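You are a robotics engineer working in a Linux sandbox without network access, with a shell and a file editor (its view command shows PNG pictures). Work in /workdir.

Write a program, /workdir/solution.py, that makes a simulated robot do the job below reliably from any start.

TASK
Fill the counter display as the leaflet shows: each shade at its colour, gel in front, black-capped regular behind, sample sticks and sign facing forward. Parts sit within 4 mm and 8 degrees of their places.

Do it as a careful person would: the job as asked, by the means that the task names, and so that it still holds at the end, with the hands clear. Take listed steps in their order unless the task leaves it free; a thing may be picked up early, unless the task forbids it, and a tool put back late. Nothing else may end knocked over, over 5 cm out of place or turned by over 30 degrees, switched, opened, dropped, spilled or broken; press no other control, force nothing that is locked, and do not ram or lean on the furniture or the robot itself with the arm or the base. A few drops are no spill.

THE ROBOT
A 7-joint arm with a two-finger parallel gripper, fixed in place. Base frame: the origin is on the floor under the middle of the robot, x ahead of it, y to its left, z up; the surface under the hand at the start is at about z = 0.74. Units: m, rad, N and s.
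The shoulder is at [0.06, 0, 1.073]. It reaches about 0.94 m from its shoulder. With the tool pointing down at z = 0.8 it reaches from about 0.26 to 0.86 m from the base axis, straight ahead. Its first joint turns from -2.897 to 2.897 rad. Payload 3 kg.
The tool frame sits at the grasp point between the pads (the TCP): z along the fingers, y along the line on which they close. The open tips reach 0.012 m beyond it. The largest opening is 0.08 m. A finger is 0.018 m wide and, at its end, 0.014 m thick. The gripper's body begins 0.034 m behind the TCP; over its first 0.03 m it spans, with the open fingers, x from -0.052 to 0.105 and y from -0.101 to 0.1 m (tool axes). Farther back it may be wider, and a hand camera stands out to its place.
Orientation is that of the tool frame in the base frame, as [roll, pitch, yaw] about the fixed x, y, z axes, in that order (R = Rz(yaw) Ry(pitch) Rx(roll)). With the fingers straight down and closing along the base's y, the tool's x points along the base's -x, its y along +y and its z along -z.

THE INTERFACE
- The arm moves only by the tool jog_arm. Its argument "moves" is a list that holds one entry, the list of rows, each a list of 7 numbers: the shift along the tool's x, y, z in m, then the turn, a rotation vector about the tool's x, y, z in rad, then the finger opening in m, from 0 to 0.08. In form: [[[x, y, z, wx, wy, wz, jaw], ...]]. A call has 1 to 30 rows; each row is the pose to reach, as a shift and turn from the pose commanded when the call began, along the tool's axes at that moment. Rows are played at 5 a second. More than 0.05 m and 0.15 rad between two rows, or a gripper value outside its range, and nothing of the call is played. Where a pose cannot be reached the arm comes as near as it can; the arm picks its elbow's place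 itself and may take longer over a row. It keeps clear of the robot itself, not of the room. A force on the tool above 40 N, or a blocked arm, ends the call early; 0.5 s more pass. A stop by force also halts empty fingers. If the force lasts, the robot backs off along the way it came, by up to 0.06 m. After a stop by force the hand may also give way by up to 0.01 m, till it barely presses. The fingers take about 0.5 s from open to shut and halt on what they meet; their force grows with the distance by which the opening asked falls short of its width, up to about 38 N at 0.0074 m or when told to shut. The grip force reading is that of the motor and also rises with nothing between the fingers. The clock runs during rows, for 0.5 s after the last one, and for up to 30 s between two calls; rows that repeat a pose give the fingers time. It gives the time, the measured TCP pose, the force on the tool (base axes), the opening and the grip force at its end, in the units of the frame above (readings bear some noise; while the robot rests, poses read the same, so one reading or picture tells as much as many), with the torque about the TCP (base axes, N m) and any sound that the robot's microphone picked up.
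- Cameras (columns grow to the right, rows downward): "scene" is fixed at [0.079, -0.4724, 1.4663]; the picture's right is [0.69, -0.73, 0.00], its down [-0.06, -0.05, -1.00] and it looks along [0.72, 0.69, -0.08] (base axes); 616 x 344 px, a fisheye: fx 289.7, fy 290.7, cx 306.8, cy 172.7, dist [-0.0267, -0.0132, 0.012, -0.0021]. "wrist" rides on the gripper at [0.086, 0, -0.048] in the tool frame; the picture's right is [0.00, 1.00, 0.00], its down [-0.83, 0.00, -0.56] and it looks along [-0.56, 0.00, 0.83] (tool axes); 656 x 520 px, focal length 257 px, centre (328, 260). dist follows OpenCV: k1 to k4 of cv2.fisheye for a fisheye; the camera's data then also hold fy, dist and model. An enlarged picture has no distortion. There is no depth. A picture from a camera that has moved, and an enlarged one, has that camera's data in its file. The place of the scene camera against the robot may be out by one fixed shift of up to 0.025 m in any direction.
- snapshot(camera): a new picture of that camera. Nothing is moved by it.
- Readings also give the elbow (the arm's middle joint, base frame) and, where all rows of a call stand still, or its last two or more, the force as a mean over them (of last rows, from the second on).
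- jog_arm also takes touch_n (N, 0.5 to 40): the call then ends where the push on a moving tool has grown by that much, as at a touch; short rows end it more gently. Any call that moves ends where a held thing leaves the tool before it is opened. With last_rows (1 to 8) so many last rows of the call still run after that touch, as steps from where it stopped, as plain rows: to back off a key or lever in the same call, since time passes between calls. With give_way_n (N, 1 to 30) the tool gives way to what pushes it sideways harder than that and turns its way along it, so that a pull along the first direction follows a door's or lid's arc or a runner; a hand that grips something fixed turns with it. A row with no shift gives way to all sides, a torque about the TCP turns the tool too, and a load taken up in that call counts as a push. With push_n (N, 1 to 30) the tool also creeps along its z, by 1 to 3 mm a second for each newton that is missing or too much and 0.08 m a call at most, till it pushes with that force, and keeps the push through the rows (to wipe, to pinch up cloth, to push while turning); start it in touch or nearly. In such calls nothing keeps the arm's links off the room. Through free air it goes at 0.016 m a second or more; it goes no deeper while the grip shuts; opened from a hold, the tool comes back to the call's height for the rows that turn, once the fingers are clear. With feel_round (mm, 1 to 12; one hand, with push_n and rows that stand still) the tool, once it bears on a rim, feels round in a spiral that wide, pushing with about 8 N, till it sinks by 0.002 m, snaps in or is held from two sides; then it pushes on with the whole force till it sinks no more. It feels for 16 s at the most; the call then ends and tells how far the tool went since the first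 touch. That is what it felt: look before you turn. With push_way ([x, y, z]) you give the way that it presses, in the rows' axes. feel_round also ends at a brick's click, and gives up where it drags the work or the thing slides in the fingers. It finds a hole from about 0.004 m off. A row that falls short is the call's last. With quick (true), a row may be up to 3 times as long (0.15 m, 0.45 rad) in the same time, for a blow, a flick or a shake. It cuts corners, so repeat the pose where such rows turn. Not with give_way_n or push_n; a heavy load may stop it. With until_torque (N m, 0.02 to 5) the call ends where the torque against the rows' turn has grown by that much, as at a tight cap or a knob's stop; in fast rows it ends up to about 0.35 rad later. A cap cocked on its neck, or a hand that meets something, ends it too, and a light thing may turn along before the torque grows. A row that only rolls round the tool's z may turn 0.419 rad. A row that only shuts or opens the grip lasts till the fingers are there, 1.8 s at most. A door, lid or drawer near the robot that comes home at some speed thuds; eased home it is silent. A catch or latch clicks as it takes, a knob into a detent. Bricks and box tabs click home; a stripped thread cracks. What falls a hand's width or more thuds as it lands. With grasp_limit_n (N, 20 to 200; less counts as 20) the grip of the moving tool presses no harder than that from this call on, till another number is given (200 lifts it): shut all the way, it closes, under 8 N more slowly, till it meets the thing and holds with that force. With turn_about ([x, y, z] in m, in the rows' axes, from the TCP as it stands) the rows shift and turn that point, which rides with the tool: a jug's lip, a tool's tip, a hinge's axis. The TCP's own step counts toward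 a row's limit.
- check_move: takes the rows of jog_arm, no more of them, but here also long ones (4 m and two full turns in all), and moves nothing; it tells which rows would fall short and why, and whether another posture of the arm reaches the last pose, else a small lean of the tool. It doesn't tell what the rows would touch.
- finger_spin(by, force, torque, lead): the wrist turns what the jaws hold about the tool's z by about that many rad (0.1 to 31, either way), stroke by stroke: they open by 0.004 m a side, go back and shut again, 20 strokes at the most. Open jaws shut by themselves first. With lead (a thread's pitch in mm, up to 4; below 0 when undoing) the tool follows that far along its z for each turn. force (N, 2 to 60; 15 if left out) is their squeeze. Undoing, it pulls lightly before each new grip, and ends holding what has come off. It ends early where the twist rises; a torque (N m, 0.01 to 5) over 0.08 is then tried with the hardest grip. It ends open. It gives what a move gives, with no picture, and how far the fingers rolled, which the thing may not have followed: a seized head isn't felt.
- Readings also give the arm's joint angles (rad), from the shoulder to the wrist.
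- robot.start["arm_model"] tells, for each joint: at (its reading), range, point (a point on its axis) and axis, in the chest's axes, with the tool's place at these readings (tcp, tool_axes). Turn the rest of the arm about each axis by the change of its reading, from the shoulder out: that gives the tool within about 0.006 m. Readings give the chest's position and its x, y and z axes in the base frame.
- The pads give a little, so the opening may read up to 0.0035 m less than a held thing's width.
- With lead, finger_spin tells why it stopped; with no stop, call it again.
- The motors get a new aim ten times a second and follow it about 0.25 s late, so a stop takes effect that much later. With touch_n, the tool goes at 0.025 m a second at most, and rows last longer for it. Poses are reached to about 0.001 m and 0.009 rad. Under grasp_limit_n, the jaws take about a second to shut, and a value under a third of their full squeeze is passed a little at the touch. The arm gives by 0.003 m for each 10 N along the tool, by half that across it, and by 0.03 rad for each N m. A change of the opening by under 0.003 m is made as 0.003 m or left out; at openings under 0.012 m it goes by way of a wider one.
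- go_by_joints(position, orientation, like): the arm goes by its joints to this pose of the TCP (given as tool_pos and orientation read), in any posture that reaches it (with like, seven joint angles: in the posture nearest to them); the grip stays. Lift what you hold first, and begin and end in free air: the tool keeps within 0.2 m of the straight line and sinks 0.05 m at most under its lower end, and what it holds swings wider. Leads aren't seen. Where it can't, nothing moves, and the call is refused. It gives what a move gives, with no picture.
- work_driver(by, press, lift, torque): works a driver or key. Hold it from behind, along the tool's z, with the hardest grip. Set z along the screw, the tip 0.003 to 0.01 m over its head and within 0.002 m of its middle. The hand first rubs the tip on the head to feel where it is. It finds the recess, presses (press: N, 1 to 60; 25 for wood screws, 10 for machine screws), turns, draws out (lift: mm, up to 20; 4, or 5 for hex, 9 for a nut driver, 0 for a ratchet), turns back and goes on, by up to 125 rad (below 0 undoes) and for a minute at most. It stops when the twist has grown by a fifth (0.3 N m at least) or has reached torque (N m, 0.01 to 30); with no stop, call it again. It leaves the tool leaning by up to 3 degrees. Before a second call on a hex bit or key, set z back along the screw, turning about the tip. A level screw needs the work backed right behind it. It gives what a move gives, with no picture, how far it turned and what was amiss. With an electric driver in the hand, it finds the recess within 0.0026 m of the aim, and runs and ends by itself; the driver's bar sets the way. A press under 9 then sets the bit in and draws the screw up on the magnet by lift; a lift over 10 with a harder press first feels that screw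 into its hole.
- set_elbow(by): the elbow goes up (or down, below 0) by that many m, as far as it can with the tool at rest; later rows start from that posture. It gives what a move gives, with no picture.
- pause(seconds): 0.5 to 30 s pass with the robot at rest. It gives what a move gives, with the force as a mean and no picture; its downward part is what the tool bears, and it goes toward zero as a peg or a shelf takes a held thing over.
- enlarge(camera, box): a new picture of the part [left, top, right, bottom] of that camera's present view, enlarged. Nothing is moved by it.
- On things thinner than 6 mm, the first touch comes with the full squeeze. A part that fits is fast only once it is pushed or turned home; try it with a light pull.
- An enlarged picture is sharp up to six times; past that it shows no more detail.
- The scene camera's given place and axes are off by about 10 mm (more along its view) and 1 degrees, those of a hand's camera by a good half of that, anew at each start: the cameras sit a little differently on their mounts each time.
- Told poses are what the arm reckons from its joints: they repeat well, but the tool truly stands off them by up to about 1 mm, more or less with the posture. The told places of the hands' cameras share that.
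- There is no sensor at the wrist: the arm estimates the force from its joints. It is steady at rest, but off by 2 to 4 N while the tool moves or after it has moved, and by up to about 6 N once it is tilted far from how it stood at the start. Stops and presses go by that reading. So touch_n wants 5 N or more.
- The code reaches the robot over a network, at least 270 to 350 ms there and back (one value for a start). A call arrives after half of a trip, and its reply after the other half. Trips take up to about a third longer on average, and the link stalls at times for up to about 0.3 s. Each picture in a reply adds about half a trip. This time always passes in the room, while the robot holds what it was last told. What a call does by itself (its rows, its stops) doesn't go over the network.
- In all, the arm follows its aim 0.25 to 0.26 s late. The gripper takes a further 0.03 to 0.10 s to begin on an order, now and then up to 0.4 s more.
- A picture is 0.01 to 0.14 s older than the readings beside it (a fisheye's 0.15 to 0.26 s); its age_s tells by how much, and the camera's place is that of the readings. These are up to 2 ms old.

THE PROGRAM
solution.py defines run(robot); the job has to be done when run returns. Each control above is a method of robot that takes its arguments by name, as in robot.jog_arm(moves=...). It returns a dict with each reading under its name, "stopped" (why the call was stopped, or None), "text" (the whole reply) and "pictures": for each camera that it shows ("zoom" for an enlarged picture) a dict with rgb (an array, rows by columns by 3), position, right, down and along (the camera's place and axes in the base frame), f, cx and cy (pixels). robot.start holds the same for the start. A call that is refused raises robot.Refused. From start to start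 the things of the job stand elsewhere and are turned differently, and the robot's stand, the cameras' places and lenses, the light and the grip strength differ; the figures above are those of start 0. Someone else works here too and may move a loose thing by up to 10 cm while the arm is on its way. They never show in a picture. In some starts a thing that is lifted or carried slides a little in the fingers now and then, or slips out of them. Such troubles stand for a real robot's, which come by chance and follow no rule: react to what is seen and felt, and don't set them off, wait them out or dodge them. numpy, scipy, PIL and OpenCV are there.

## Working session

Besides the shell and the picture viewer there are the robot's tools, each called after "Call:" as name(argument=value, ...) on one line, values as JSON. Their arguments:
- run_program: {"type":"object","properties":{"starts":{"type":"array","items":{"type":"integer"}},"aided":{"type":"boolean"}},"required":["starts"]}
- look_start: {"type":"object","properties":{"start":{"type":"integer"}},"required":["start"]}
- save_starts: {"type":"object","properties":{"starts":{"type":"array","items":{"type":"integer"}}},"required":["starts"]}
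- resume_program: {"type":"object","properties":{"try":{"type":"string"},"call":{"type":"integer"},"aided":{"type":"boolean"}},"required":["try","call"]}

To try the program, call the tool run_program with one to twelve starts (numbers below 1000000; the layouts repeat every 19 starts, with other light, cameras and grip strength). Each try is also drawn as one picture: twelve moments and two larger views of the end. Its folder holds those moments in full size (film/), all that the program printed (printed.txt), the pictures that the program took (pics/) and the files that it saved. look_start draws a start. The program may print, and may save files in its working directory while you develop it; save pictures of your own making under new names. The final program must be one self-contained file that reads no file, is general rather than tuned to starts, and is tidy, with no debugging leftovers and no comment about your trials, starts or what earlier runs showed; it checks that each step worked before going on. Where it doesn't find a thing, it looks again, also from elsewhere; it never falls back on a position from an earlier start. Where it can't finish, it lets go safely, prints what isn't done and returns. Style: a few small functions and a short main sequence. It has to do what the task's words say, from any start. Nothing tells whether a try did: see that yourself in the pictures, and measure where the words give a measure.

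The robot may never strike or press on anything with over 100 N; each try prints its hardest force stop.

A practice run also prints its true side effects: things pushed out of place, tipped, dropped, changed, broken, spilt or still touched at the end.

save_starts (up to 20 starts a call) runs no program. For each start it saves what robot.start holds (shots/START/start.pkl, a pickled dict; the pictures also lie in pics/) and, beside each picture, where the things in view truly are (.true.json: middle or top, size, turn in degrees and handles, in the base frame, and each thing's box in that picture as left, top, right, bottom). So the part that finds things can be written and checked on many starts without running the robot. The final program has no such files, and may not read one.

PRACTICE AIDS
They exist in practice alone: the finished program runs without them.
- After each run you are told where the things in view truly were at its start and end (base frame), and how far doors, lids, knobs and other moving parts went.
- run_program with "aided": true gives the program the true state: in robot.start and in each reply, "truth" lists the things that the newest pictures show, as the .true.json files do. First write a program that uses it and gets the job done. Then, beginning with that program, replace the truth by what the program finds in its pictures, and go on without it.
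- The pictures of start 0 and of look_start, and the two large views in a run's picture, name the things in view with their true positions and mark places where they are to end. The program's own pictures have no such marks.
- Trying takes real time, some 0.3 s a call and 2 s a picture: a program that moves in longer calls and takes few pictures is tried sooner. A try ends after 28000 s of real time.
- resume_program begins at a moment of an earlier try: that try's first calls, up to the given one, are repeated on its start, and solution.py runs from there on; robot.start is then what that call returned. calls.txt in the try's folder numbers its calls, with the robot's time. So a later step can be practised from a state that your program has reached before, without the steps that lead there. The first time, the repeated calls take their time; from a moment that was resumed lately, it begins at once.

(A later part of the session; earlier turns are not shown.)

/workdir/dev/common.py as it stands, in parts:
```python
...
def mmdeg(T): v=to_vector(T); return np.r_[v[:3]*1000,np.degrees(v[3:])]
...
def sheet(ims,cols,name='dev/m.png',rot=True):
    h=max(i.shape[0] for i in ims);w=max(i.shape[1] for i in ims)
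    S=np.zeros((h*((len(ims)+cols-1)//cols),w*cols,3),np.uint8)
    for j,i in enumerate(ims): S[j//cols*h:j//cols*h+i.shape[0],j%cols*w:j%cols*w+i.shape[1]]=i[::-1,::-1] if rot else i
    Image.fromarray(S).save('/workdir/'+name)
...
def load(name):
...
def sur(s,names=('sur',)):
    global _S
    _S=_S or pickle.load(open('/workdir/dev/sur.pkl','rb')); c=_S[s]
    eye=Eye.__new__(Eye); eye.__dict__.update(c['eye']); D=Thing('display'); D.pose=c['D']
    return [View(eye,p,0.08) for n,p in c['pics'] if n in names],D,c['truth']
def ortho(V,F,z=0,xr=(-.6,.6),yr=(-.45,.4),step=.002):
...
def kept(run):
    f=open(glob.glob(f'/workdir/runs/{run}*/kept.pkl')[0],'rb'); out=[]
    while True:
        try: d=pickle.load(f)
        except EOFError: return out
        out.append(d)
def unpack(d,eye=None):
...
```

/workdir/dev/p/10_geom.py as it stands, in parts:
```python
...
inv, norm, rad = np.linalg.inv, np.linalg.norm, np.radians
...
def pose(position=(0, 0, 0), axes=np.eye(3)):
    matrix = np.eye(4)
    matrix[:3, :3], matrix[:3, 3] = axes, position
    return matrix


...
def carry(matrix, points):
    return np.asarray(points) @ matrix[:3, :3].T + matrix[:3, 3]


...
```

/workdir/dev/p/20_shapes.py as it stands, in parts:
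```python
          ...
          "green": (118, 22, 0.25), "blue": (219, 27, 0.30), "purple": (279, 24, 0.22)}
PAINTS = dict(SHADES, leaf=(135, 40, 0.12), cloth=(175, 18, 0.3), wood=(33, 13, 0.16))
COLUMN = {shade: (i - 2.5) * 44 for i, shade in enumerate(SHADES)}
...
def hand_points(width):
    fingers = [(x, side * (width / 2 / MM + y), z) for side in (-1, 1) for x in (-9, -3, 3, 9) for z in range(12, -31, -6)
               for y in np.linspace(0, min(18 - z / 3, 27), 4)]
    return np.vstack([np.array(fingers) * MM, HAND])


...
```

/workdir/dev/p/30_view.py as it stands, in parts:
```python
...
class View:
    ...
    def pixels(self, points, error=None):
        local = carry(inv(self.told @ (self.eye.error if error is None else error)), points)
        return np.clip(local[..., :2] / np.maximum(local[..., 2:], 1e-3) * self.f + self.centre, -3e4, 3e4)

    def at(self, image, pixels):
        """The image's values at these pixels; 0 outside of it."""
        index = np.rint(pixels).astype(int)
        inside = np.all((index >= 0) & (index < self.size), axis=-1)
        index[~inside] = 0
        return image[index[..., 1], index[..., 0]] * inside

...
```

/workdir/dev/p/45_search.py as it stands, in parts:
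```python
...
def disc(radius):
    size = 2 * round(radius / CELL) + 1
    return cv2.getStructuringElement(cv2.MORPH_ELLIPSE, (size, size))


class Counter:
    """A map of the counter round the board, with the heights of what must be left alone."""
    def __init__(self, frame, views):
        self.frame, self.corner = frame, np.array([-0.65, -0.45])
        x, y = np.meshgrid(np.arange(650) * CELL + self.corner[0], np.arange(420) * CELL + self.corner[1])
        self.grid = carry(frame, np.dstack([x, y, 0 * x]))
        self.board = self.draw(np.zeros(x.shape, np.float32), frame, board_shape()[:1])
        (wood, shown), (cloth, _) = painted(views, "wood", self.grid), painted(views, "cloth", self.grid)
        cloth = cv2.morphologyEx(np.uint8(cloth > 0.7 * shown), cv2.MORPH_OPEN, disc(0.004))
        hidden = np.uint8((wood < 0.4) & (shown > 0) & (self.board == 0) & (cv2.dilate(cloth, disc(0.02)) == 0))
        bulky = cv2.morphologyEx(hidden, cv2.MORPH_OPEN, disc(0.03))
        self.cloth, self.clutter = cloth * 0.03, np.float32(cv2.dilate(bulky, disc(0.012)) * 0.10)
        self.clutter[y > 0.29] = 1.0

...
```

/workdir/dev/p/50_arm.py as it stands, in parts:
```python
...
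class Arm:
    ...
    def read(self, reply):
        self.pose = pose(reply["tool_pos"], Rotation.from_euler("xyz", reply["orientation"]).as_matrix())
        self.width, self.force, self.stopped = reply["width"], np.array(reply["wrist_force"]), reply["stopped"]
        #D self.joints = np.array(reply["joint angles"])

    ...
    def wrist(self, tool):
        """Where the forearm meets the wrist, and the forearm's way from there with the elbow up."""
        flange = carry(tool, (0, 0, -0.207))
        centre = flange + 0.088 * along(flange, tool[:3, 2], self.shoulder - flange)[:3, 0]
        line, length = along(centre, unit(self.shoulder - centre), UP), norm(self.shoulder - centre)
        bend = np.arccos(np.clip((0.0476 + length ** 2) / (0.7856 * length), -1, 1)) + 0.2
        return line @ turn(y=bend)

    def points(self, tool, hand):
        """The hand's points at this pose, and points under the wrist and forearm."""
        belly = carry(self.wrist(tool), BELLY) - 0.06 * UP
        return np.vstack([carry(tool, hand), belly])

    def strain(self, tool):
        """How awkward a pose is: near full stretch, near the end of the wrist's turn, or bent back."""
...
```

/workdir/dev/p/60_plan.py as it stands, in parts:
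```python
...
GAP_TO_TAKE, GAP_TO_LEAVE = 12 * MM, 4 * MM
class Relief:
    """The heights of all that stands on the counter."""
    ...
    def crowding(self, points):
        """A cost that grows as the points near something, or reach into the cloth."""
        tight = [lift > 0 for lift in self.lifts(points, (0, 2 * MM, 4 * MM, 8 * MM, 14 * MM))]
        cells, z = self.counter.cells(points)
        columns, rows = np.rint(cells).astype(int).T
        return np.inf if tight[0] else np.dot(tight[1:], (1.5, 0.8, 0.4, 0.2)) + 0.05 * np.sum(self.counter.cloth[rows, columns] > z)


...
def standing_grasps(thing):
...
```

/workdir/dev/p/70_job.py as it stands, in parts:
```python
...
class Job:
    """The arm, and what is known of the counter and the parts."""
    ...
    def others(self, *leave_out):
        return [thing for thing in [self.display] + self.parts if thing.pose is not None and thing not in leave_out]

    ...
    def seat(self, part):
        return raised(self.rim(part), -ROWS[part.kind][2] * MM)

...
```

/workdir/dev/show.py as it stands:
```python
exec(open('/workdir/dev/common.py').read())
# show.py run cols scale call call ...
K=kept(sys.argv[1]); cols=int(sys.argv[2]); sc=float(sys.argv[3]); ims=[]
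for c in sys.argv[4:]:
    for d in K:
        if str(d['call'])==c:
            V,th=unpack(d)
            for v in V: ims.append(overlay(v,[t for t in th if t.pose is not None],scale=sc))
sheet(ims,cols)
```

```bash
cd /workdir; head -n 40 runs/010_start14/log.txt | cut -c1-150; echo; grep -n "yellow stick" runs/010_start14/log.txt | head -8 | cut -c1-150; head -n 22 runs/010_start9/log.txt | cut -c1-150
```

```text
[18] display [238.36 624.38 740.11  -0.08   0.01   0.06] 0.87 eye [ 3.09 -0.64  2.09 -0.06  0.3  -0.08]
[18]   found green regular 0.77 [320.98  61.7   17.09  68.89  70.8   70.69]
[18]   found blue gel 0.85 [-161.07 -134.17   15.9    91.33    0.09    0.26]
[18] sign 2 0.46 take (-60 152 134 h-90 t1>17) leave (-60 68 170 h-90 t0>177)
[21]   look 0.90 [-0.68 -1.21  0.24 -0.42 -0.08 -0.21]
[24]   grip 3.00 [1.  0.9 0.6] [ 1.48  1.04 -0.11  0.96  0.11  1.15  1.38]
[26]   held 0.74 [ 0.84  0.01 -1.39 -0.28  1.07  0.19] display 0.87 [-0.1   0.08 -0.41]
[28]   try [0. 0.] end [ 0.8   0.3  -2.17 -0.04 -0.29  0.21] [1.8 0.  0.1]
[29]   level [ 0.93  0.13 -3.34  0.1  -0.32  0.04] [0.7 1.5 1.6]
[30]   bottom [ 0.34  0.68 -9.84 -0.02 -0.32  0.04] [ 0.9 -0.2  1.8]
[33]   try [ 0.   -0.35] end [-0.07 -0.26 -3.58  0.08 -0.    0.16] [ 0.1 -0.7  0.2]
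[34]   level [ 0.47 -0.2   1.81 -0.02  0.71 -0.37] [ 1.6 -0.9 -0.9]
[35]   bottom [  0.07   0.73 -10.56  -0.02   0.08  -0.25] [2.  0.6 0.9]
[38]   try [0.   0.35] end [ 0.11  0.44 -2.97 -0.04 -0.    0.21] [0.9 0.7 0.8]
[39]   level [-0.59 -0.14 -4.67 -0.08  0.19 -0.19] [ 1.7 -0.6  0.5]
[40]   bottom [ -0.23   0.06 -10.66  -0.08   0.08  -0.19] [ 0.8 -1.2  1.8]
[43]   held 0.70 [ 0.86  0.09 -0.29 -0.27 -1.82  0.1 ] display 0.92 [0.14 0.04 0.16]
[45]   try [ 0. -0.] end [ 0.58 -0.08 -2.78  0.17 -0.23 -0.1 ] [-0.1 -0.8 -0.1]
[46]   level [1.54 1.49 2.49 0.35 0.25 0.07] [ 2.1 -0.9 11.1]
[47]   bottom [ 2.36  1.39  1.61  0.24 -0.26  0.02] [ 0.5  0.1 -0.5]
[50]   try [ 0.35 -0.7 ] end [-0.35 -0.43 -0.56 -0.34 -0.52 -0.03] [-1.9 -1.3  2.8]
[53]   try [-0.35  0.7 ] end [-0.14 -0.17 -0.41  0.06 -0.34 -0.04] [-1.7 -0.9  4.6]
[56]   held 0.54 [ 0.06 -0.02 -0.43  0.08  1.23 -0.03] display 0.94 [-0.09 -0.14 -0.12]
[58]   try [-0. -0.] end [-0.05  0.15 -2.5  -0.14  0.05 -0.12] [ 0.2  0.7 -1. ]
[59]   level [-0.31  0.78 -3.53  0.09  0.12 -0.01] [1.  1.2 0.6]
[60]   bottom [-0.45  0.73 -9.72 -0.02  0.01 -0.01] [1.2 0.9 1.9]
[63]   try [-0.35 -0.35] end [ 0.67  0.05 -3.32  0.07 -0.01  0.16] [ 1.3  0.4 -0.6]
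[64]   level [1.16 1.52 3.27 0.38 0.53 0.16] [ 0.6 -0.9 -1.7]
[65]   bottom [ 1.5   1.46 -9.29  0.38 -0.5  -0.  ] [ 1.4 -1.5  0.6]
[68]   try [0.35 0.35] end [-0.72 -0.5  -3.35 -0.27  0.39  0.05] [-0.5 -1.9 -1. ]
[69]   level [-0.08  0.14 -4.92 -0.14  0.41  0.11] [ 0.2  0.1 -1. ]
[70]   bottom [ 0.81  0.41 -9.52  0.04 -0.28 -0.01] [0.7 0.7 0.8]
[73]   held 0.52 [ 0.01  0.04 -0.07 -0.1  -1.36  0.04] display 0.95 [ 0.18 -0.07  0.04]
[75]   try [-0.  0.] end [-0.4  -0.24 -3.1   0.13  0.19  0.02] [ 0.5  0.1 -0.5]
[76]   level [0.29 1.49 2.26 0.26 0.78 0.08] [ 2.  -1.  10.7]
[77]   bottom [ 2.06  1.28  1.76  0.26  0.38 -0.04] [ 0.7 -0.8  0.1]
[80]   try [-0.   -1.05] end [ 1.09 -0.25 -1.05 -0.04 -0.45  0.03] [1.7 0.6 2.5]
[83]   try [0.   1.05] end [ 0.96 -0.22 -1.9  -0.21 -0.5   0.03] [ 1.3 -0.3  2.8]
[84]   level [ 0.86  0.33 -3.24 -0.02 -0.31 -0.03] [ 0.7 -0.8  1.9]
[85]   bottom [ 0.66  0.31 -9.64 -0.02 -0.31 -0.15] [ 0.7 -0.1  2.6]

128:[267] GIVE UP yellow stick
[16] display [625.72 -89.65 741.07  -0.17  -0.11 -90.04] 0.84 eye [ 6.45 -3.72 -4.45  0.05  0.69  0.6 ]
[16]   found yellow gel 0.65 [-205.21  -64.66    8.69   -0.     -0.03    0.  ]
[16]   found green gel 0.70 [-330.97  114.64   18.19   68.95  -72.13  -70.54]
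[16]   found purple gel 0.78 [-331.31  -64.91   18.07   71.11  -69.09  -67.68]
[16] sign 4 0.00 take (60 153 134 h90 t0>46) leave (60 68 170 h90 t0>-110)
[19]   look 0.88 [ 1.82 -0.74  0.27 -0.11 -0.49  0.01]
[22]   grip 3.00 [0.7 0.2 2.3] [-0.12  0.8  -0.12  1.39  0.1   0.96 -1.83]
[24]   held 0.71 [-1.94  0.26  1.94 -0.04 -0.13  0.18] display 0.91 [-0.35 -0.1  -0.35]
[26]   try [-0.  0.] end [ 0.27 -0.82 -3.03 -0.14  0.09  0.07] [ 0.   1.9 -1. ]
[27]   level [-0.1  -0.83 -2.1  -0.22 -0.05  0.18] [-0.2  2.8  2.1]
[28]   bottom [ -0.23   0.22 -16.44   0.08   0.01  -0.11] [-1.1  1.2  0.1]
[29] pink stick 3 2.12 take (228 143 96 h0 t26>0) leave (-110 32 133 h0 t25>0)
[32]   look 0.89 [-0.24 -0.16  0.01  1.22  0.04 -0.  ]
[35]   grip 12.20 [ 0.9  1.1 -0.2] [-0.3   0.86 -0.14  1.52  0.74  0.41 -1.  ]
[38]   held 0.94 [ 1.55  0.34 -1.42 -0.09 -2.07  0.03] display 0.96 [ 0.16 -0.05  0.32]
[40]   try [0. 0.] end [ 0.38 -0.01 -3.08  0.1  -0.2   0.  ] [0.8 0.9 1.2]
[41]   bottom [ -0.3   -0.59 -15.57  -0.01   0.18  -0.02] [1.5 1.4 0.8]
[42] orange stick 3 2.23 take (-228 142 98 h-0 t21>1) leave (-66 32 133 h0 t20>1)
[45]   look 0.88 [ 0.01  0.26  0.04  1.24 -0.02 -0.  ]
[48]   grip 12.20 [-0.1  0.9  0.4] [ 0.48  0.74 -0.28  1.8   0.27  0.26  0.06]
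[50]   held 0.96 [ 2.29  0.34 -1.69 -0.05 -2.22  0.01] display 0.97 [ 0.05 -0.08  0.08]
[52]   try [0. 0.] end [ 0.32  0.32 -2.91 -0.21  0.07  0.06] [ 0.2  1.5 -1.1]
```

```bash
cd /workdir; cat > dev/t10.py <<'E'
exec(open('/workdir/dev/common.py').read())
K=kept(sys.argv[1])
for d in K[:int(sys.argv[2])]:
    T={t['name']:t for t in d['truth']}
    s=[t for n,t in T.items() if 'sign' in n or 'header' in n]; D=T.get('stepped counter display')
    print(d['call'],d['tag'],D and (D['centre'],D['yaw']),[(t['centre'],t.get('yaw'),t.get('tilt')) for t in s])
print(s)
E
python3 dev/t10.py 010_start14 12
```

```text
18 cal ([0.24, 0.625, 0.774], 0.0) []
18 survey ([0.24, 0.625, 0.774], 0.0) []
21 look ([0.24, 0.625, 0.774], 0.0) []
26 held ([0.24, 0.624, 0.774], 0.0) []
43 held ([0.24, 0.625, 0.774], 0.0) []
56 held ([0.24, 0.625, 0.774], 0.0) []
73 held ([0.24, 0.624, 0.774], 0.0) []
88 held ([0.24, 0.624, 0.774], 0.0) []
105 held ([0.24, 0.625, 0.774], 0.0) []
122 held ([0.24, 0.625, 0.774], 0.0) []
139 held ([0.24, 0.624, 0.774], 0.0) []
162 look ([0.24, 0.624, 0.774], 0.0) []
[]
```

```bash
cd /workdir; cat dev/t9.py; sed -n 100,175p runs/010_start14/log.txt | cut -c1-135 | grep -v "  try\|  bottom"
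```

```text
exec(open('/workdir/dev/common.py').read())
# offline planning check
class R: pass
def note(*a): print(*a)
for s in map(int,sys.argv[1:]):
    V,D,T=sur(s); st=pickle.load(open(f'shots/{s}/start.pkl','rb')); r=R(); r.start=st
    J=Job(r); J.display=D; J.counter=C=Counter(D.pose,V)
    for t in J.parts[1:]:
        p,q=find(V,t,C,J.others(t)); t.pose=p if q>.45 else None
    J.parts[0].pose=D.pose@shift(0,.152,.008)
    J.arm.reaches=lambda *a:True
    print('==',s)
    for t in J.parts:
        t0=time.time()
        def show(part,grasp): 
            T=inv(D.pose)@part.pose@grasp.tool; print(part.name,f'{time.time()-t0:.1f}s',np.rint(mmdeg(T@inv(hand_at(np.eye(4),(0,0,0))))),end=' ')
        J.take=show; J.insert=lambda g:print(end='| ')
        ch=J.choose
        def choose(*a):
            p=ch(*a); print(None if p is None else round(p.cost,1),end=' '); return p
        J.choose=choose; J.fill(t); J.choose=ch
        t.pose=J.seat(t)
    print()
[200] orange stick 3 2.42 take (-228 141 97 h0 t26>0) leave (-66 33 133 h-0 t25>0)
[203]   look 0.82 [-0.08  1.42  0.03  2.36  0.    0.  ]
[206]   grip 12.20 [1.1 0.5 1.1] [ 1.73  0.82 -0.1   1.65  0.09  0.18  0.03]
[208]   held 0.92 [ 0.75 -0.29  0.35  0.15  1.35 -0.07] display 0.98 [ 0.14 -0.28 -0.02]
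[219]   held 0.84 [-0.31  0.09  0.22 -0.16  2.31  0.08] display 0.97 [-0.35 -0.15 -0.08]
[230]   held 0.92 [ 0.03 -0.04 -0.04 -0.03 -1.75  0.02] display 0.98 [ 0.45  0.24 -0.13]
[241]   held 0.79 [-0.03 -0.02  0.05 -0.05  2.66  0.02] display 0.98 [-0.16  0.02  0.21]
[252]   held 0.89 [-0.7  -0.03  0.19 -0.01 -0.76  0.  ] display 0.98 [ 0.15 -0.09  0.08]
[263]   held 0.93 [ 1.72 -0.01 -0.53  0.08 -4.16 -0.04] display 0.98 [-0.31  0.12  0.02]
[267] GIVE UP yellow stick
[267] green stick 4 0.17 take (-185 142 97 h0 t16>0) leave (22 33 133 h0 t15>0)
[270]   look 0.87 [ 0.02  1.26  0.01  2.43 -0.1   0.01]
[273]   grip 12.20 [1.5 3.  1.7] [ 1.65  0.83 -0.08  1.55  0.12  0.43 -0.07]
[275]   held 0.94 [ 1.42 -0.25 -2.5   0.14 -1.55 -0.03] display 0.98 [ 0.18 -0.21 -0.15]
[285] blue stick 4 0.77 take (-271 141 97 h-0 t16>-1) leave (66 32 133 h-0 t15>0)
[288]   look 0.81 [-0.58  0.66  0.02  1.42  0.35 -0.01]
[291]   grip 12.20 [ 2.1  0.5 -0.6] [ 1.78  0.85 -0.1   1.5   0.06  0.48  0.11]
[294]   held 0.88 [ 1.96 -0.22 -0.23  0.08 -1.48 -0.02] display 0.99 [-0.03  0.13 -0.14]
[301] purple stick 3 1.10 take (185 141 97 h0 t27>0) leave (110 32 133 h-0 t25>0)
[304]   look 0.84 [0.   1.8  0.   2.35 0.02 0.  ]
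[307]   grip 12.20 [ 2.2 -0.1  1.8] [ 1.09  1.1   0.03  1.09  0.39  0.53 -0.77]
[309]   held 0.93 [ 1.27 -0.3  -0.31  0.17  0.87 -0.08] display 0.97 [0.08 0.21 0.32]
[320]   held 0.91 [-0.46  0.12  0.22 -0.19  2.08  0.1 ] display 0.97 [-0.07 -0.01  0.12]
[331]   held 0.93 [ 0.11 -0.06 -0.11  0.   -1.42  0.  ] display 0.97 [ 0.16 -0.15 -0.15]
[342]   held 0.88 [-1.04 -0.03  0.49 -0.05  2.74  0.02] display 0.98 [-0.08 -0.08  0.03]
[353]   held 0.91 [ 0.62  0.   -0.26 -0.04 -1.53  0.02] display 0.97 [ 0.1  -0.09 -0.09]
[364]   held 0.96 [ 1.5  -0.02 -0.72  0.07 -2.72 -0.03] display 0.98 [-0.29  0.26 -0.04]
[371] pink regular 438 0.01 take (-205 66 82 h30 t8>30) leave (-110 -7 110 h0 t8>1)
[374]   look 0.91 [-0.1  -0.13  0.12 -0.03 -0.02  0.  ]
[377]   grip 17.90 [ 0.9 -0.9  0.1] [ 1.54  0.71  0.07  1.73  0.04  0.58 -0.55]
[379]   held 0.83 [ 1.49 -0.26 -0.48  0.05  0.3  -0.01] display 0.98 [ 0.07 -0.16 -0.24]
```

```bash
cd /workdir; awk '/orange stick/{p=1} /green stick/{p=0} p' runs/010_start14/log.txt | cut -c1-110 | head -50; python3 dev/show.py 010_start14 3 0.7 208 219 241; grep -c . runs/010_start14/calls.txt; sed -n 209,212p runs/010_start14/calls.txt | cut -c1-400
```

```text
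[200] orange stick 3 2.42 take (-228 141 97 h0 t26>0) leave (-66 33 133 h-0 t25>0)
[203]   look 0.82 [-0.08  1.42  0.03  2.36  0.    0.  ]
[206]   grip 12.20 [1.1 0.5 1.1] [ 1.73  0.82 -0.1   1.65  0.09  0.18  0.03]
[208]   held 0.92 [ 0.75 -0.29  0.35  0.15  1.35 -0.07] display 0.98 [ 0.14 -0.28 -0.02]
[210]   try [-0.  0.] end [ 0.45  0.24 -0.68  0.06 -0.12 -0.21] [ 0.4 -0.9  4.4]
[213]   try [ 0.   -0.35] end [ 0.28  0.11 -0.78 -0.06 -0.02 -0.27] [0.5 0.2 4.4]
[216]   try [0.   0.35] end [-0.01 -0.09 -0.78 -0.06 -0.02  0.24] [-0.2 -2.6  3.8]
[219]   held 0.84 [-0.31  0.09  0.22 -0.16  2.31  0.08] display 0.97 [-0.35 -0.15 -0.08]
[221]   try [ 0. -0.] end [ 0.53  0.4  -0.94  0.15 -0.21 -0.06] [-0.5 -1.7  4.5]
[224]   try [ 0.35 -0.7 ] end [-0.12  0.2  -0.64  0.15 -0.21 -0.12] [-0.1 -1.8  4.2]
[227]   try [-0.35  0.7 ] end [ 0.22  0.62 -0.94  0.04  0.15 -0.09] [-1.1 -1.2  4.5]
[230]   held 0.92 [ 0.03 -0.04 -0.04 -0.03 -1.75  0.02] display 0.98 [ 0.45  0.24 -0.13]
[232]   try [0. 0.] end [-0.17  0.94 -0.5   0.03 -0.2  -0.04] [ 1.1 -1.3  4.8]
[235]   try [-0.35 -0.35] end [ 0.22  0.09 -0.6   0.03 -0.09  0.02] [ 0.6 -0.8  4.7]
[238]   try [0.35 0.35] end [ 0.05  0.86 -0.6   0.2   0.27 -0.03] [ 1.1 -1.6  2.8]
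[241]   held 0.79 [-0.03 -0.02  0.05 -0.05  2.66  0.02] display 0.98 [-0.16  0.02  0.21]
[243]   try [-0.  0.] end [-0.18  0.21 -1.11  0.13 -0.17  0.09] [ 0.6 -1.1  4.7]
[246]   try [-0.   -1.05] end [ 0.21  0.53 -1.11  0.3   0.03 -0.08] [ 1.1 -0.7  4.3]
[249]   try [-0.    1.05] end [-0.29 -0.61 -1.01 -0.05  0.03  0.03] [ 1.8 -1.1  4.3]
[252]   held 0.89 [-0.7  -0.03  0.19 -0.01 -0.76  0.  ] display 0.98 [ 0.15 -0.09  0.08]
[254]   try [ 0. -0.] end [ 0.77 -0.04 -1.01 -0.09 -0.21  0.01] [-0.8  0.5  4.3]
[257]   try [ 0.   -0.35] end [-0.25  0.06 -1.01  0.2   0.25  0.04] [ 0.8 -0.8  2.7]
[260]   try [0.   0.35] end [ 0.57  0.01 -0.91 -0.09 -0.21  0.01] [ 1.7 -0.8  4.3]
[263]   held 0.93 [ 1.72 -0.01 -0.53  0.08 -4.16 -0.04] display 0.98 [-0.31  0.12  0.02]
[265]   try [0. 0.] end [ 0.5   0.21 -2.47  0.06 -0.2   0.07] [4.3 0.1 3.5]
[266]   bottom [  0.49  -0.07 -17.17   0.     0.01   0.05] [ 0.5 -1.5  1.4]
[267] GIVE UP yellow stick
580
209 501.3 s jog_arm
210 504.2 s jog_arm
211 505.8 s jog_arm
212 507.3 s jog_arm
```

View /workdir/dev/m.png

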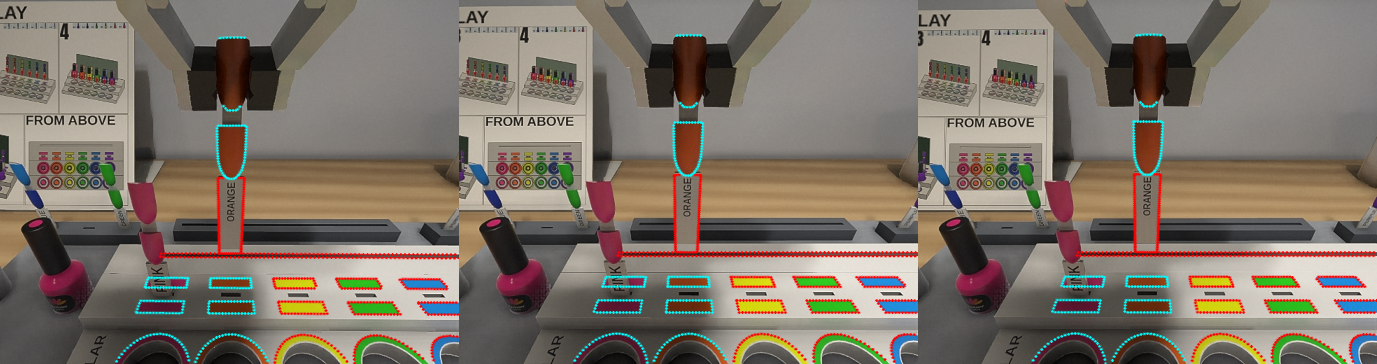

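```bash
cd /workdir; cat > dev/t11.py <<'E'
exec(open('/workdir/dev/common.py').read())
class R: pass
K=kept('010_start14'); d=[k for k in K if k['tag']=='survey'][0]; V,th=unpack(d)
r=R(); r.start=pickle.load(open('shots/14/start.pkl','rb')); J=Job(r); J.display=th[0]; J.counter=C=Counter(th[0].pose,V)
for t in J.parts:
    for u in th:
        if u.name==t.name: t.pose=u.pose
print(carry(inv(C.frame),J.arm.shoulder))
for t in J.parts: print(t.name,np.rint(carry(inv(C.frame),t.pose[:3,3])*1000)[:2],end='; ')
print()
J.parts[0].pose=J.seat(J.parts[0])
p=J.parts[3]; Rl=Relief(C,J.others(p))
for g in standing_grasps(p):
    a=p.pose@g.tool; b=J.seat(p)@g.tool
    print(round(np.degrees(np.arccos(-g.tool[2,2]))),round(norm(J.arm.wrist(a)[:3,3]-J.arm.shoulder),3),J.arm.strain(a),Rl.crowding(J.arm.points(a,hand_points(g.width+GAP_TO_TAKE))),J.arm.strain(b),Rl.crowding(J.arm.points(b,hand_points(g.width+GAP_TO_LEAVE))))
im=ortho(V,C.frame); im2=im.copy()
g=np.stack(np.meshgrid(np.arange(-.6,.6,.002),np.arange(-.45,.4,.002)[::-1],[0]),-1)[:,:,0]
h=C.at(Rl.heights,carry(C.frame,g.reshape(-1,3))).reshape(g.shape[:2]).astype(float) if 0 else None
H=Rl.heights[::-1]; H=np.uint8(np.clip(H/0.2,0,1)*255)
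sheet([im,np.dstack([H]*3)],2,rot=False)
E
python3 dev/t11.py
```

```text
[-0.18 -0.62  0.33]
sign [ -0. 154.]; pink stick [228. 144.]; orange stick [-228.  144.]; yellow stick [271. 144.]; green stick [-185.  144.]; blue stick [-271.  145.]; purple stick [185. 144.]; pink regular [-205.   66.]; orange regular [-268.    1.]; yellow regular [ 318. -144.]; green regular [321.  62.]; blue regular [205.  66.]; purple regular [ 237. -179.]; pink gel [193. -92.]; orange gel [368. -64.]; yellow gel [-211.  -95.]; green gel [-283.   68.]; blue gel [-161. -134.]; purple gel [-209.  -34.]; 
10 0.769 inf 2.9 0.0 0.6000000000000001
15 0.757 inf 2.9 0.0 0.6000000000000001
20 0.745 inf 2.9 0.0 0.2
25 0.734 inf 2.9 0.18147269799476928 0.2
30 0.725 inf 1.4000000000000001 0.4828062806404051 0.0
35 0.717 inf 1.4000000000000001 0.7770389416476091 0.0
40 0.711 1.4860753898232026 1.4000000000000001 1.060049394555569 0.0
45 0.706 1.0432184768328099 1.4000000000000001 1.3251647262843425 0.0
50 0.702 0.7631002194110942 1.4000000000000001 1.560796311175477 0.0
55 0.7 0.5929546325679127 1.4000000000000001 1.7445996583190728 0.0
```

View /workdir/dev/m.png

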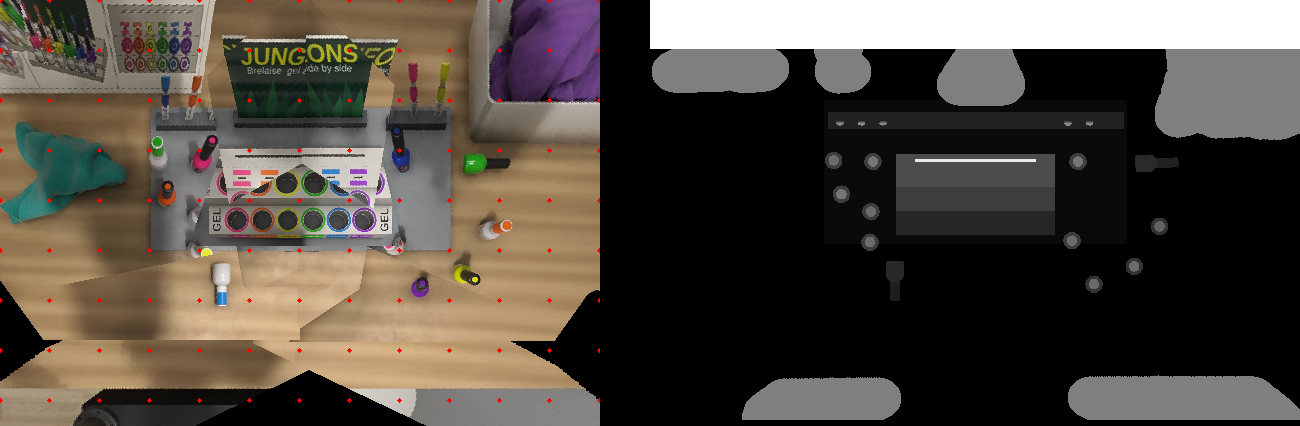

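```bash
cd /workdir; sed -i "s/if k\['tag'\]=='survey'\]\[0\]/if k['tag']=='survey'][1]/; s/^for t in J.parts: print(t.name.*$//" dev/t11.py; python3 dev/t11.py; grep -n "TROUBLE\|found\|set down\|GIVE" runs/010_start14/log.txt | cut -c1-120
```

```text
[-0.18 -0.62  0.33]

10 0.769 inf 1.4000000000000001 0.0 0.6000000000000001
15 0.756 inf 2.9 0.0 0.6000000000000001
20 0.745 inf 2.9 0.0 0.2
25 0.734 inf 1.4000000000000001 0.18671916191313404 0.2
30 0.725 inf 1.4000000000000001 0.4877415274730871 0.2
35 0.717 inf 1.4000000000000001 0.7815466902788119 1.4000000000000001
40 0.711 1.4370238463658873 1.4000000000000001 1.0639534288372179 2.9
45 0.705 0.9962611773066925 1.4000000000000001 1.3281838405818107 inf
50 0.702 0.7182225637717692 1.4000000000000001 1.562446298700151 inf
55 0.699 0.549697631340473 1.4000000000000001 1.7439652413686435 inf
2:[18]   found green regular 0.77 [320.98  61.7   17.09  68.89  70.8   70.69]
3:[18]   found blue gel 0.85 [-161.07 -134.17   15.9    91.33    0.09    0.26]
81:[154] TROUBLE the sign does not go in
82:[156]   set down 3.48
85:[162] TROUBLE the sign is not where it was
86:[174]   found sign 0.33 [-28.97 -56.11   7.97  -1.52   1.04   1.  ]
87:[174]   found green regular 0.74 [320.42  60.91  17.81  68.65  71.18  70.61]
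88:[174]   found purple regular 0.61 [ 237.25 -179.23   -0.24    0.01   -0.02   -0.  ]
89:[174]   found blue gel 0.87 [-161.11 -134.17   16.07   90.54   -0.32    0.12]
90:[174] GIVE UP sign
128:[267] GIVE UP yellow stick
196:[428] TROUBLE the arm was stopped (stopped in row 11: the force on the tool changed by as much as was asked; the com
197:[429] GIVE UP green regular
237:[512]   set down -2.18
240:[517] TROUBLE the blue gel has shifted
260:[542]   set down -0.80
264:[551]   set down 0.48
```

View /workdir/dev/m.png

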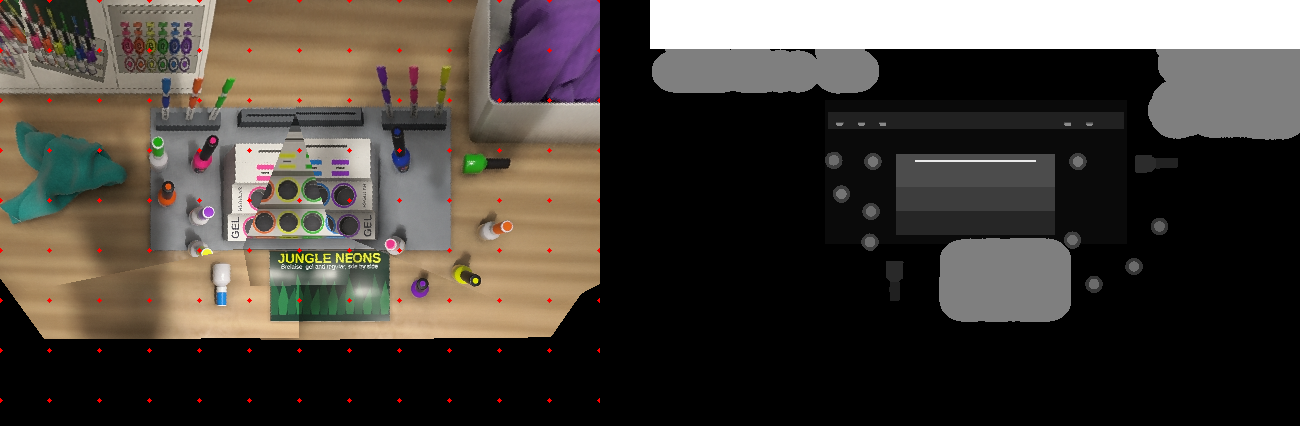

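```bash
cd /workdir; sed -n '192,197p;233,272p' runs/010_start14/log.txt | cut -c1-170; grep -n "green gel\|purple gel" runs/010_start9/log.txt | cut -c1-140 | head -20; tail -n 12 runs/010_start9/log.txt | cut -c1-170
```

```text
[420]   try [0. 0.] end [ 1.31  0.22 -1.71  0.14 -0.27  0.03] [3.4 2.3 1.8]
[421]   bottom [  1.27   0.26 -11.82  -0.01  -0.14   0.1 ] [2.1 0.4 1.5]
[422] green regular 2 4.20 take (335 61 27 h92 t22>-41) leave (-275 -231 26 h-71 t21>156)
[426]   look 0.95 [ 2.02 -1.34  1.5  -0.26 -1.28  1.55]
[428] TROUBLE the arm was stopped (stopped in row 11: the force on the tool changed by as much as was asked; the commanded pose now lies on the row's line, as far along a
[429] GIVE UP green regular
[503]   bottom [  0.38   0.37 -12.41   0.08   0.11  -0.24] [ 2.4 -1.5  1.7]
[504] blue gel 11 3.75 take (-161 -196 24 h15 t33>-139) leave (-322 -248 25 h-56 t33>150)
[507]   look 0.79 [-0.09 -0.07  0.36  0.67  0.51 -0.21]
[510]   grip 16.90 [ 1.6 -1.   1.4] [ 1.79  0.5  -0.15  2.27 -0.35  0.87  0.18]
[512]   set down -2.18
[513] blue gel 220 0.30 take (-323 -248 17 h109 t51>-71) leave (-297 -240 62 h90 t40>90)
[517]   look 0.93 [-17.56   1.49   0.49   0.82  18.92  -0.04]
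[517] TROUBLE the blue gel has shifted
[518] blue gel 220 0.30 take (-320 -249 18 h128 t51>-52) leave (-297 -240 62 h90 t40>90)
[519] blue gel 220 0.30 take (-320 -249 18 h128 t51>-52) leave (-297 -239 62 h120 t40>120)
[520] blue gel 220 0.30 take (-320 -249 18 h128 t51>-52) leave (-298 -237 62 h150 t40>150)
[521] blue gel 220 0.30 take (-320 -249 18 h128 t51>-52) leave (-257 -240 62 h90 t40>90)
[522] blue gel 220 0.30 take (-320 -249 18 h128 t51>-52) leave (-257 -239 62 h120 t40>120)
[523] blue gel 220 0.30 take (-320 -249 18 h128 t51>-52) leave (-258 -237 62 h150 t40>150)
[524] blue gel 220 0.30 take (-320 -249 18 h128 t51>-52) leave (-297 -200 62 h90 t40>90)
[525] blue gel 220 0.30 take (-320 -249 18 h128 t51>-52) leave (-297 -199 62 h120 t40>120)
[526] blue gel 220 0.30 take (-320 -249 18 h128 t51>-52) leave (-298 -197 62 h150 t40>150)
[527] blue gel 220 0.30 take (-320 -249 18 h128 t51>-52) leave (-257 -200 62 h90 t40>90)
[528] blue gel 220 0.30 take (-320 -249 18 h128 t51>-52) leave (-257 -199 62 h120 t40>120)
[529] blue gel 220 0.30 take (-320 -249 18 h128 t51>-52) leave (-258 -197 62 h150 t40>150)
[530] blue gel 220 0.30 take (-320 -249 18 h128 t46>-52) leave (-297 -240 62 h90 t45>90)
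[531] blue gel 220 0.30 take (-320 -249 18 h128 t46>-52) leave (-297 -239 62 h120 t45>120)
[532] blue gel 220 0.30 take (-320 -249 18 h128 t46>-52) leave (-298 -237 62 h150 t45>150)
[533] blue gel 220 0.30 take (-320 -249 18 h128 t46>-52) leave (-257 -240 62 h90 t45>90)
[534] blue gel 68 0.17 take (-283 -220 16 h128 t14>128) leave (-278 -193 17 h108 t14>108)
[537]   look 0.79 [ 0.18  0.39  0.46  0.48 -0.1  -0.04]
[540]   grip 31.50 [ 0.3 -0.6  0.2] [ 0.29  1.31  1.19  2.43 -1.44  1.04 -1.23]
[542]   set down -0.80
[543] blue gel 220 0.30 take (-323 -207 18 h108 t51>-72) leave (-297 -240 62 h90 t40>90)
[546]   look 0.94 [-0.33 -0.28 -0.29  0.13  0.59 -0.25]
[549]   grip 17.50 [ 1.6 -0.3  1.9] [ 1.16  0.99  1.01  2.26 -1.61  1.68 -0.21]
[551]   set down 0.48
[552] blue gel 147 2.91 take (-301 -240 68 h120 t8>120) leave (66 -55 85 h0 t8>0)
[555]   look 0.93 [ 0.79 -1.58 -0.75 -0.01  0.08 -0.  ]
[558]   grip 17.70 [ 2.5 -0.4  2. ] [ 0.26  1.19  1.32  2.56 -1.43  1.03 -0.96]
[561]   held 0.87 [ 2.09 -0.28 -0.66  0.06  0.23 -0.01] display 0.92 [0.07 0.04 0.01]
[563]   try [0. 0.] end [-0.62 -0.48 -1.92 -0.09  0.25 -0.26] [ 4.2 -0.5  2.6]
[564]   bottom [ -0.29  -0.29 -11.92   0.03   0.04  -0.22] [ 2.3 -0.9  1.1]
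[565] purple gel 220 1.54 take (-209 -34 75 h-30 t8>-30) leave (110 -55 86 h30 t8>30)
[568]   look 0.94 [-0.05  0.17  0.05 -0.02  0.13 -0.  ]
3:[16]   found green gel 0.70 [-330.97  114.64   18.19   68.95  -72.13  -70.54]
4:[16]   found purple gel 0.78 [-331.31  -64.91   18.07   71.11  -69.09  -67.68]
60:[139]   found green gel 0.67 [-330.15  113.77   19.29   68.86  -72.04  -70.52]
61:[139]   found purple gel 0.82 [-331.11  -64.61   17.94   70.67  -67.93  -67.82]
[279] purple regular 451 0.01 take (235 -77 81 h45 t8>45) leave (110 -8 110 h0 t8>2)
[280] purple regular 451 0.01 take (235 -77 81 h120 t8>120) leave (110 -8 110 h0 t8>2)
[281] purple regular 451 0.01 take (235 -77 81 h135 t8>135) leave (110 -8 110 h0 t8>2)
[282] purple regular 451 0.01 take (235 -77 81 h-45 t8>-45) leave (110 -8 110 h0 t8>2)
[283] GIVE UP purple regular
[283] pink gel 494 0.02 take (207 -213 66 h75 t8>75) leave (-110 -56 86 h0 t8>2)
[284] pink gel 494 0.02 take (207 -213 66 h60 t8>60) leave (-110 -56 86 h0 t8>2)
[285] pink gel 494 0.02 take (207 -213 66 h105 t8>105) leave (-110 -56 86 h0 t8>2)
[286] pink gel 494 0.02 take (207 -213 66 h90 t8>90) leave (-110 -56 86 h0 t8>2)
[287] pink gel 494 0.02 take (207 -213 66 h30 t8>30) leave (-110 -56 86 h0 t8>2)
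[288] pink gel 494 0.02 take (207 -213 66 h-105 t8>-105) leave (-110 -56 86 h0 t8>2)
[289] pink gel 494 0.02 take (207 -213 66 h120 t8>120) leave (-110 -56 86 h0 t8>2)
```

```bash
cd /workdir; python3 dev/show.py 010_start14 3 0.7 426 508 517 538 547; ls runs/010_start14/film
```

```text
00_0s.png
01_48s.png
02_85s.png
03_150s.png
04_217s.png
05_314s.png
06_438s.png
07_603s.png
08_784s.png
09_968s.png
10_1136s.png
11_1300s.png
```

View /workdir/dev/m.png

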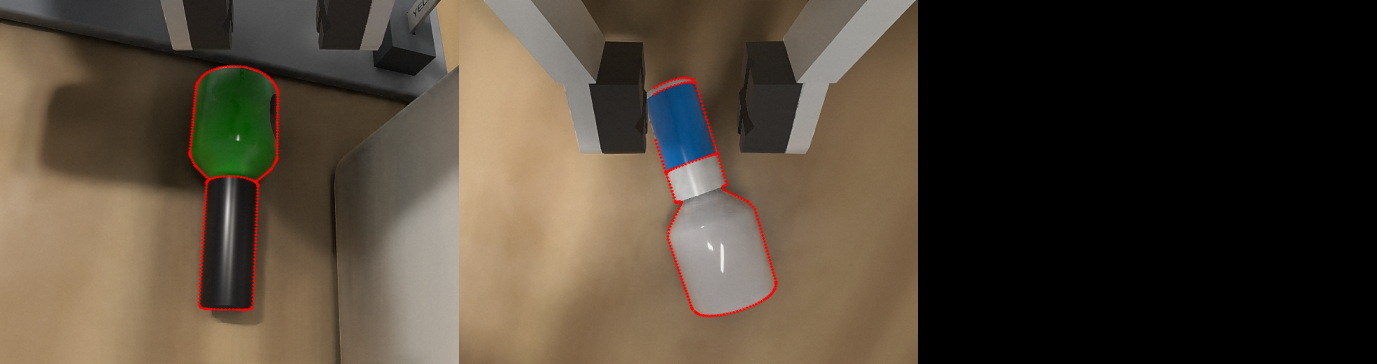

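```bash
cd /workdir; cat > dev/t12.py <<'E'
exec(open('/workdir/dev/common.py').read())
K=kept('010_start14'); d=[k for k in K if k['tag']=='survey'][0]; V,th=unpack(d); F=th[0].pose
ims=[]
for z in (0.0,0.09,0.12):
    ims+= [ortho([v],F,z,(0.25,0.6),(0.0,0.35),0.0012) for v in V[-2:]]
for im in ims:
    for x in (0.3,0.35,0.4,0.45):
        for y in (0.1,0.15,0.2): cv2.circle(im,(int((x-.25)/.0012),int((.35-y)/.0012)),2,(255,255,0),-1)
sheet(ims[0::2]+ims[1::2],3,rot=False)
E
python3 dev/t12.py
```

```text
(no output)
```

View /workdir/dev/m.png

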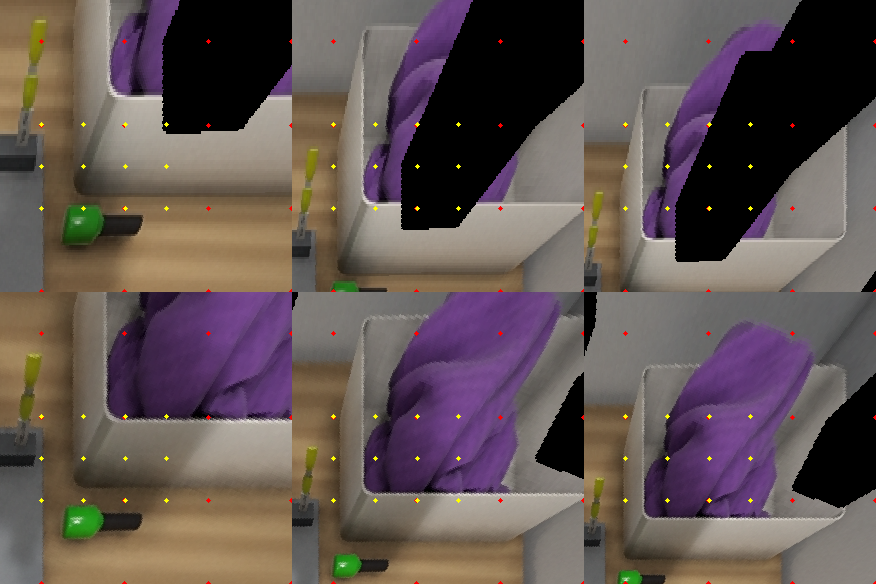

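```bash
cd /workdir; cat > dev/t13.py <<'E'
exec(open('/workdir/dev/common.py').read())
ims=[]
def sets():
    for s in (0,3,8,13,17,18): 
        V,D,T=sur(s); yield V,D.pose
    for r in ('010_start14','010_start9','010_start15'):
        d=[k for k in kept(r) if k['tag']=='survey'][0]; V,th=unpack(d); yield V[-5:],th[0].pose
for V,F in sets():
    C=Counter(F,V); im=ortho(V,F,0,(-.65,.65),(-.45,.39),0.002)
    for m,c in ((C.clutter,(255,0,0)),(C.cloth,(0,0,255))):
        cs,_=cv2.findContours(np.uint8(m[::-1]>0.01),cv2.RETR_LIST,cv2.CHAIN_APPROX_NONE); cv2.drawContours(im,cs,-1,c,2)
    cv2.circle(im,(int((.338+.65)/.002),int((.39-.108)/.002)),4,(255,255,0),-1)
    ims.append(cv2.resize(im[30:380],None,fx=0.66,fy=0.66,interpolation=cv2.INTER_AREA))
sheet(ims,3,rot=False)
E
python3 - <<'E'
p='/workdir/dev/p/45_search.py'; s=open(p).read()
s=s.replace("""        bulky = cv2.morphologyEx(hidden, cv2.MORPH_OPEN, disc(0.03))
""","""        bulky = hidden & cv2.dilate(cv2.erode(hidden, disc(0.03)), disc(0.048))
""")
open(p,'w').write(s)
p='/workdir/dev/p/20_shapes.py'; s=open(p).read()
s=s.replace("wood=(33, 13, 0.16)","wood=(33, 13, 0.24)")
open(p,'w').write(s)
E
python3 dev/t13.py
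```

```text
(no output)
```

View /workdir/dev/m.png

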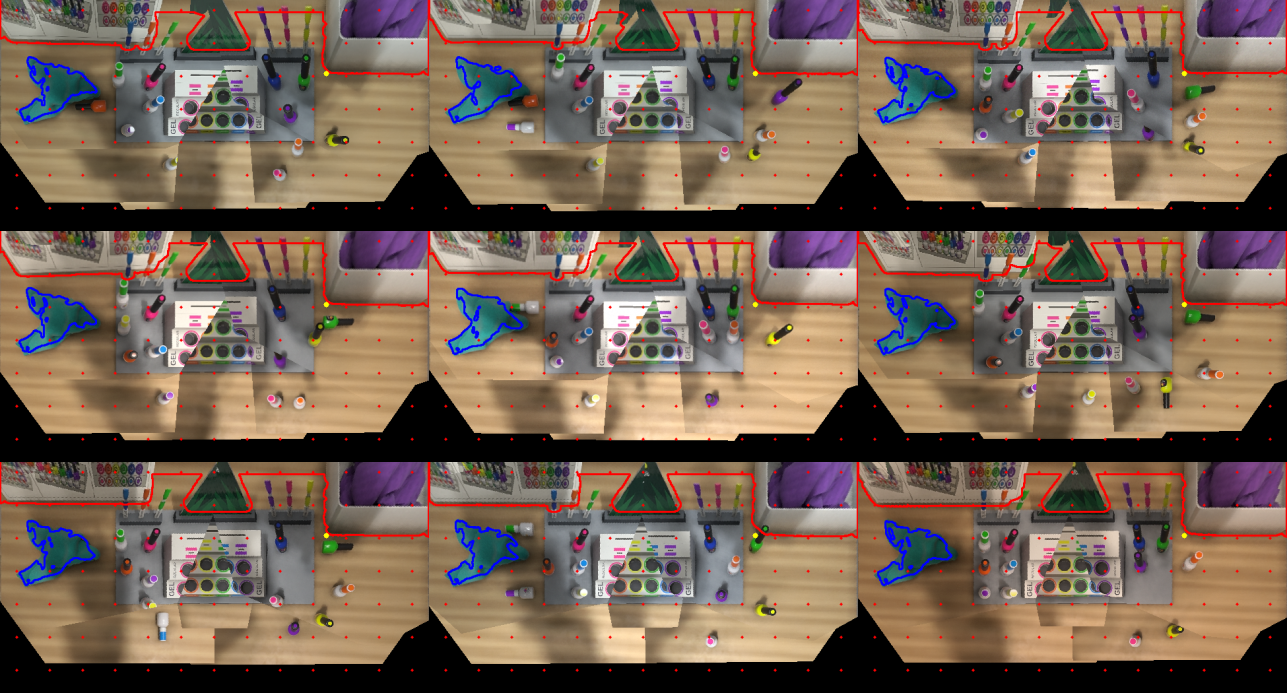

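```bash
cd /workdir; python3 - <<'E'
p='/workdir/dev/p/45_search.py'; s=open(p).read()
s=s.replace("np.float32(cv2.dilate(bulky, disc(0.012)) * 0.10)","np.float32(cv2.dilate(bulky, np.ones((13, 13))) * 0.10)")
open(p,'w').write(s)
E
cat > dev/t14.py <<'E'
exec(open('/workdir/dev/common.py').read())
ims=[]
for r,calls in (('010_start15',(24,41)),('010_start9',(24,)),('010_start14',(26,43,56))):
  for d in kept(r):
    if d['call'] in calls and d['tag']=='held':
        V,th=unpack(d); v=V[0]; s=th[0]
        g=inv(v.tool)@s.pose; corner=-0.12*np.sign(g[0,0])
        for z in (0.14,0):
            u=v.pixels(carry(s.pose,(corner,0,z)))
            im=cv2.getRectSubPix(v.raw,(70,100),tuple(map(float,u))); im=cv2.resize(im,None,fx=3,fy=3,interpolation=cv2.INTER_CUBIC)
            cv2.circle(im,(105,150),2,(255,0,0),-1); ims.append(im)
        print(r,d['call'],v.f,np.rint(mmdeg(g)))
sheet(ims[0::2]+ims[1::2],6)
E
python3 dev/t14.py
```

```text
010_start15 24 331.0 [-56.   1. 125. 180.  -0.  -2.]
010_start15 41 326.4 [-62.   1. 122. 180.  -0.   2.]
010_start9 24 338.0 [-62.   0. 128. 180.   0.   0.]
010_start14 26 331.7 [ -57.    0.  126.    0. -179.    0.]
010_start14 43 327.2 [-60.   1. 124.  -0. 179.  -1.]
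010_start14 56 331.7 [ -57.    1.  124.    0. -180.    1.]
```

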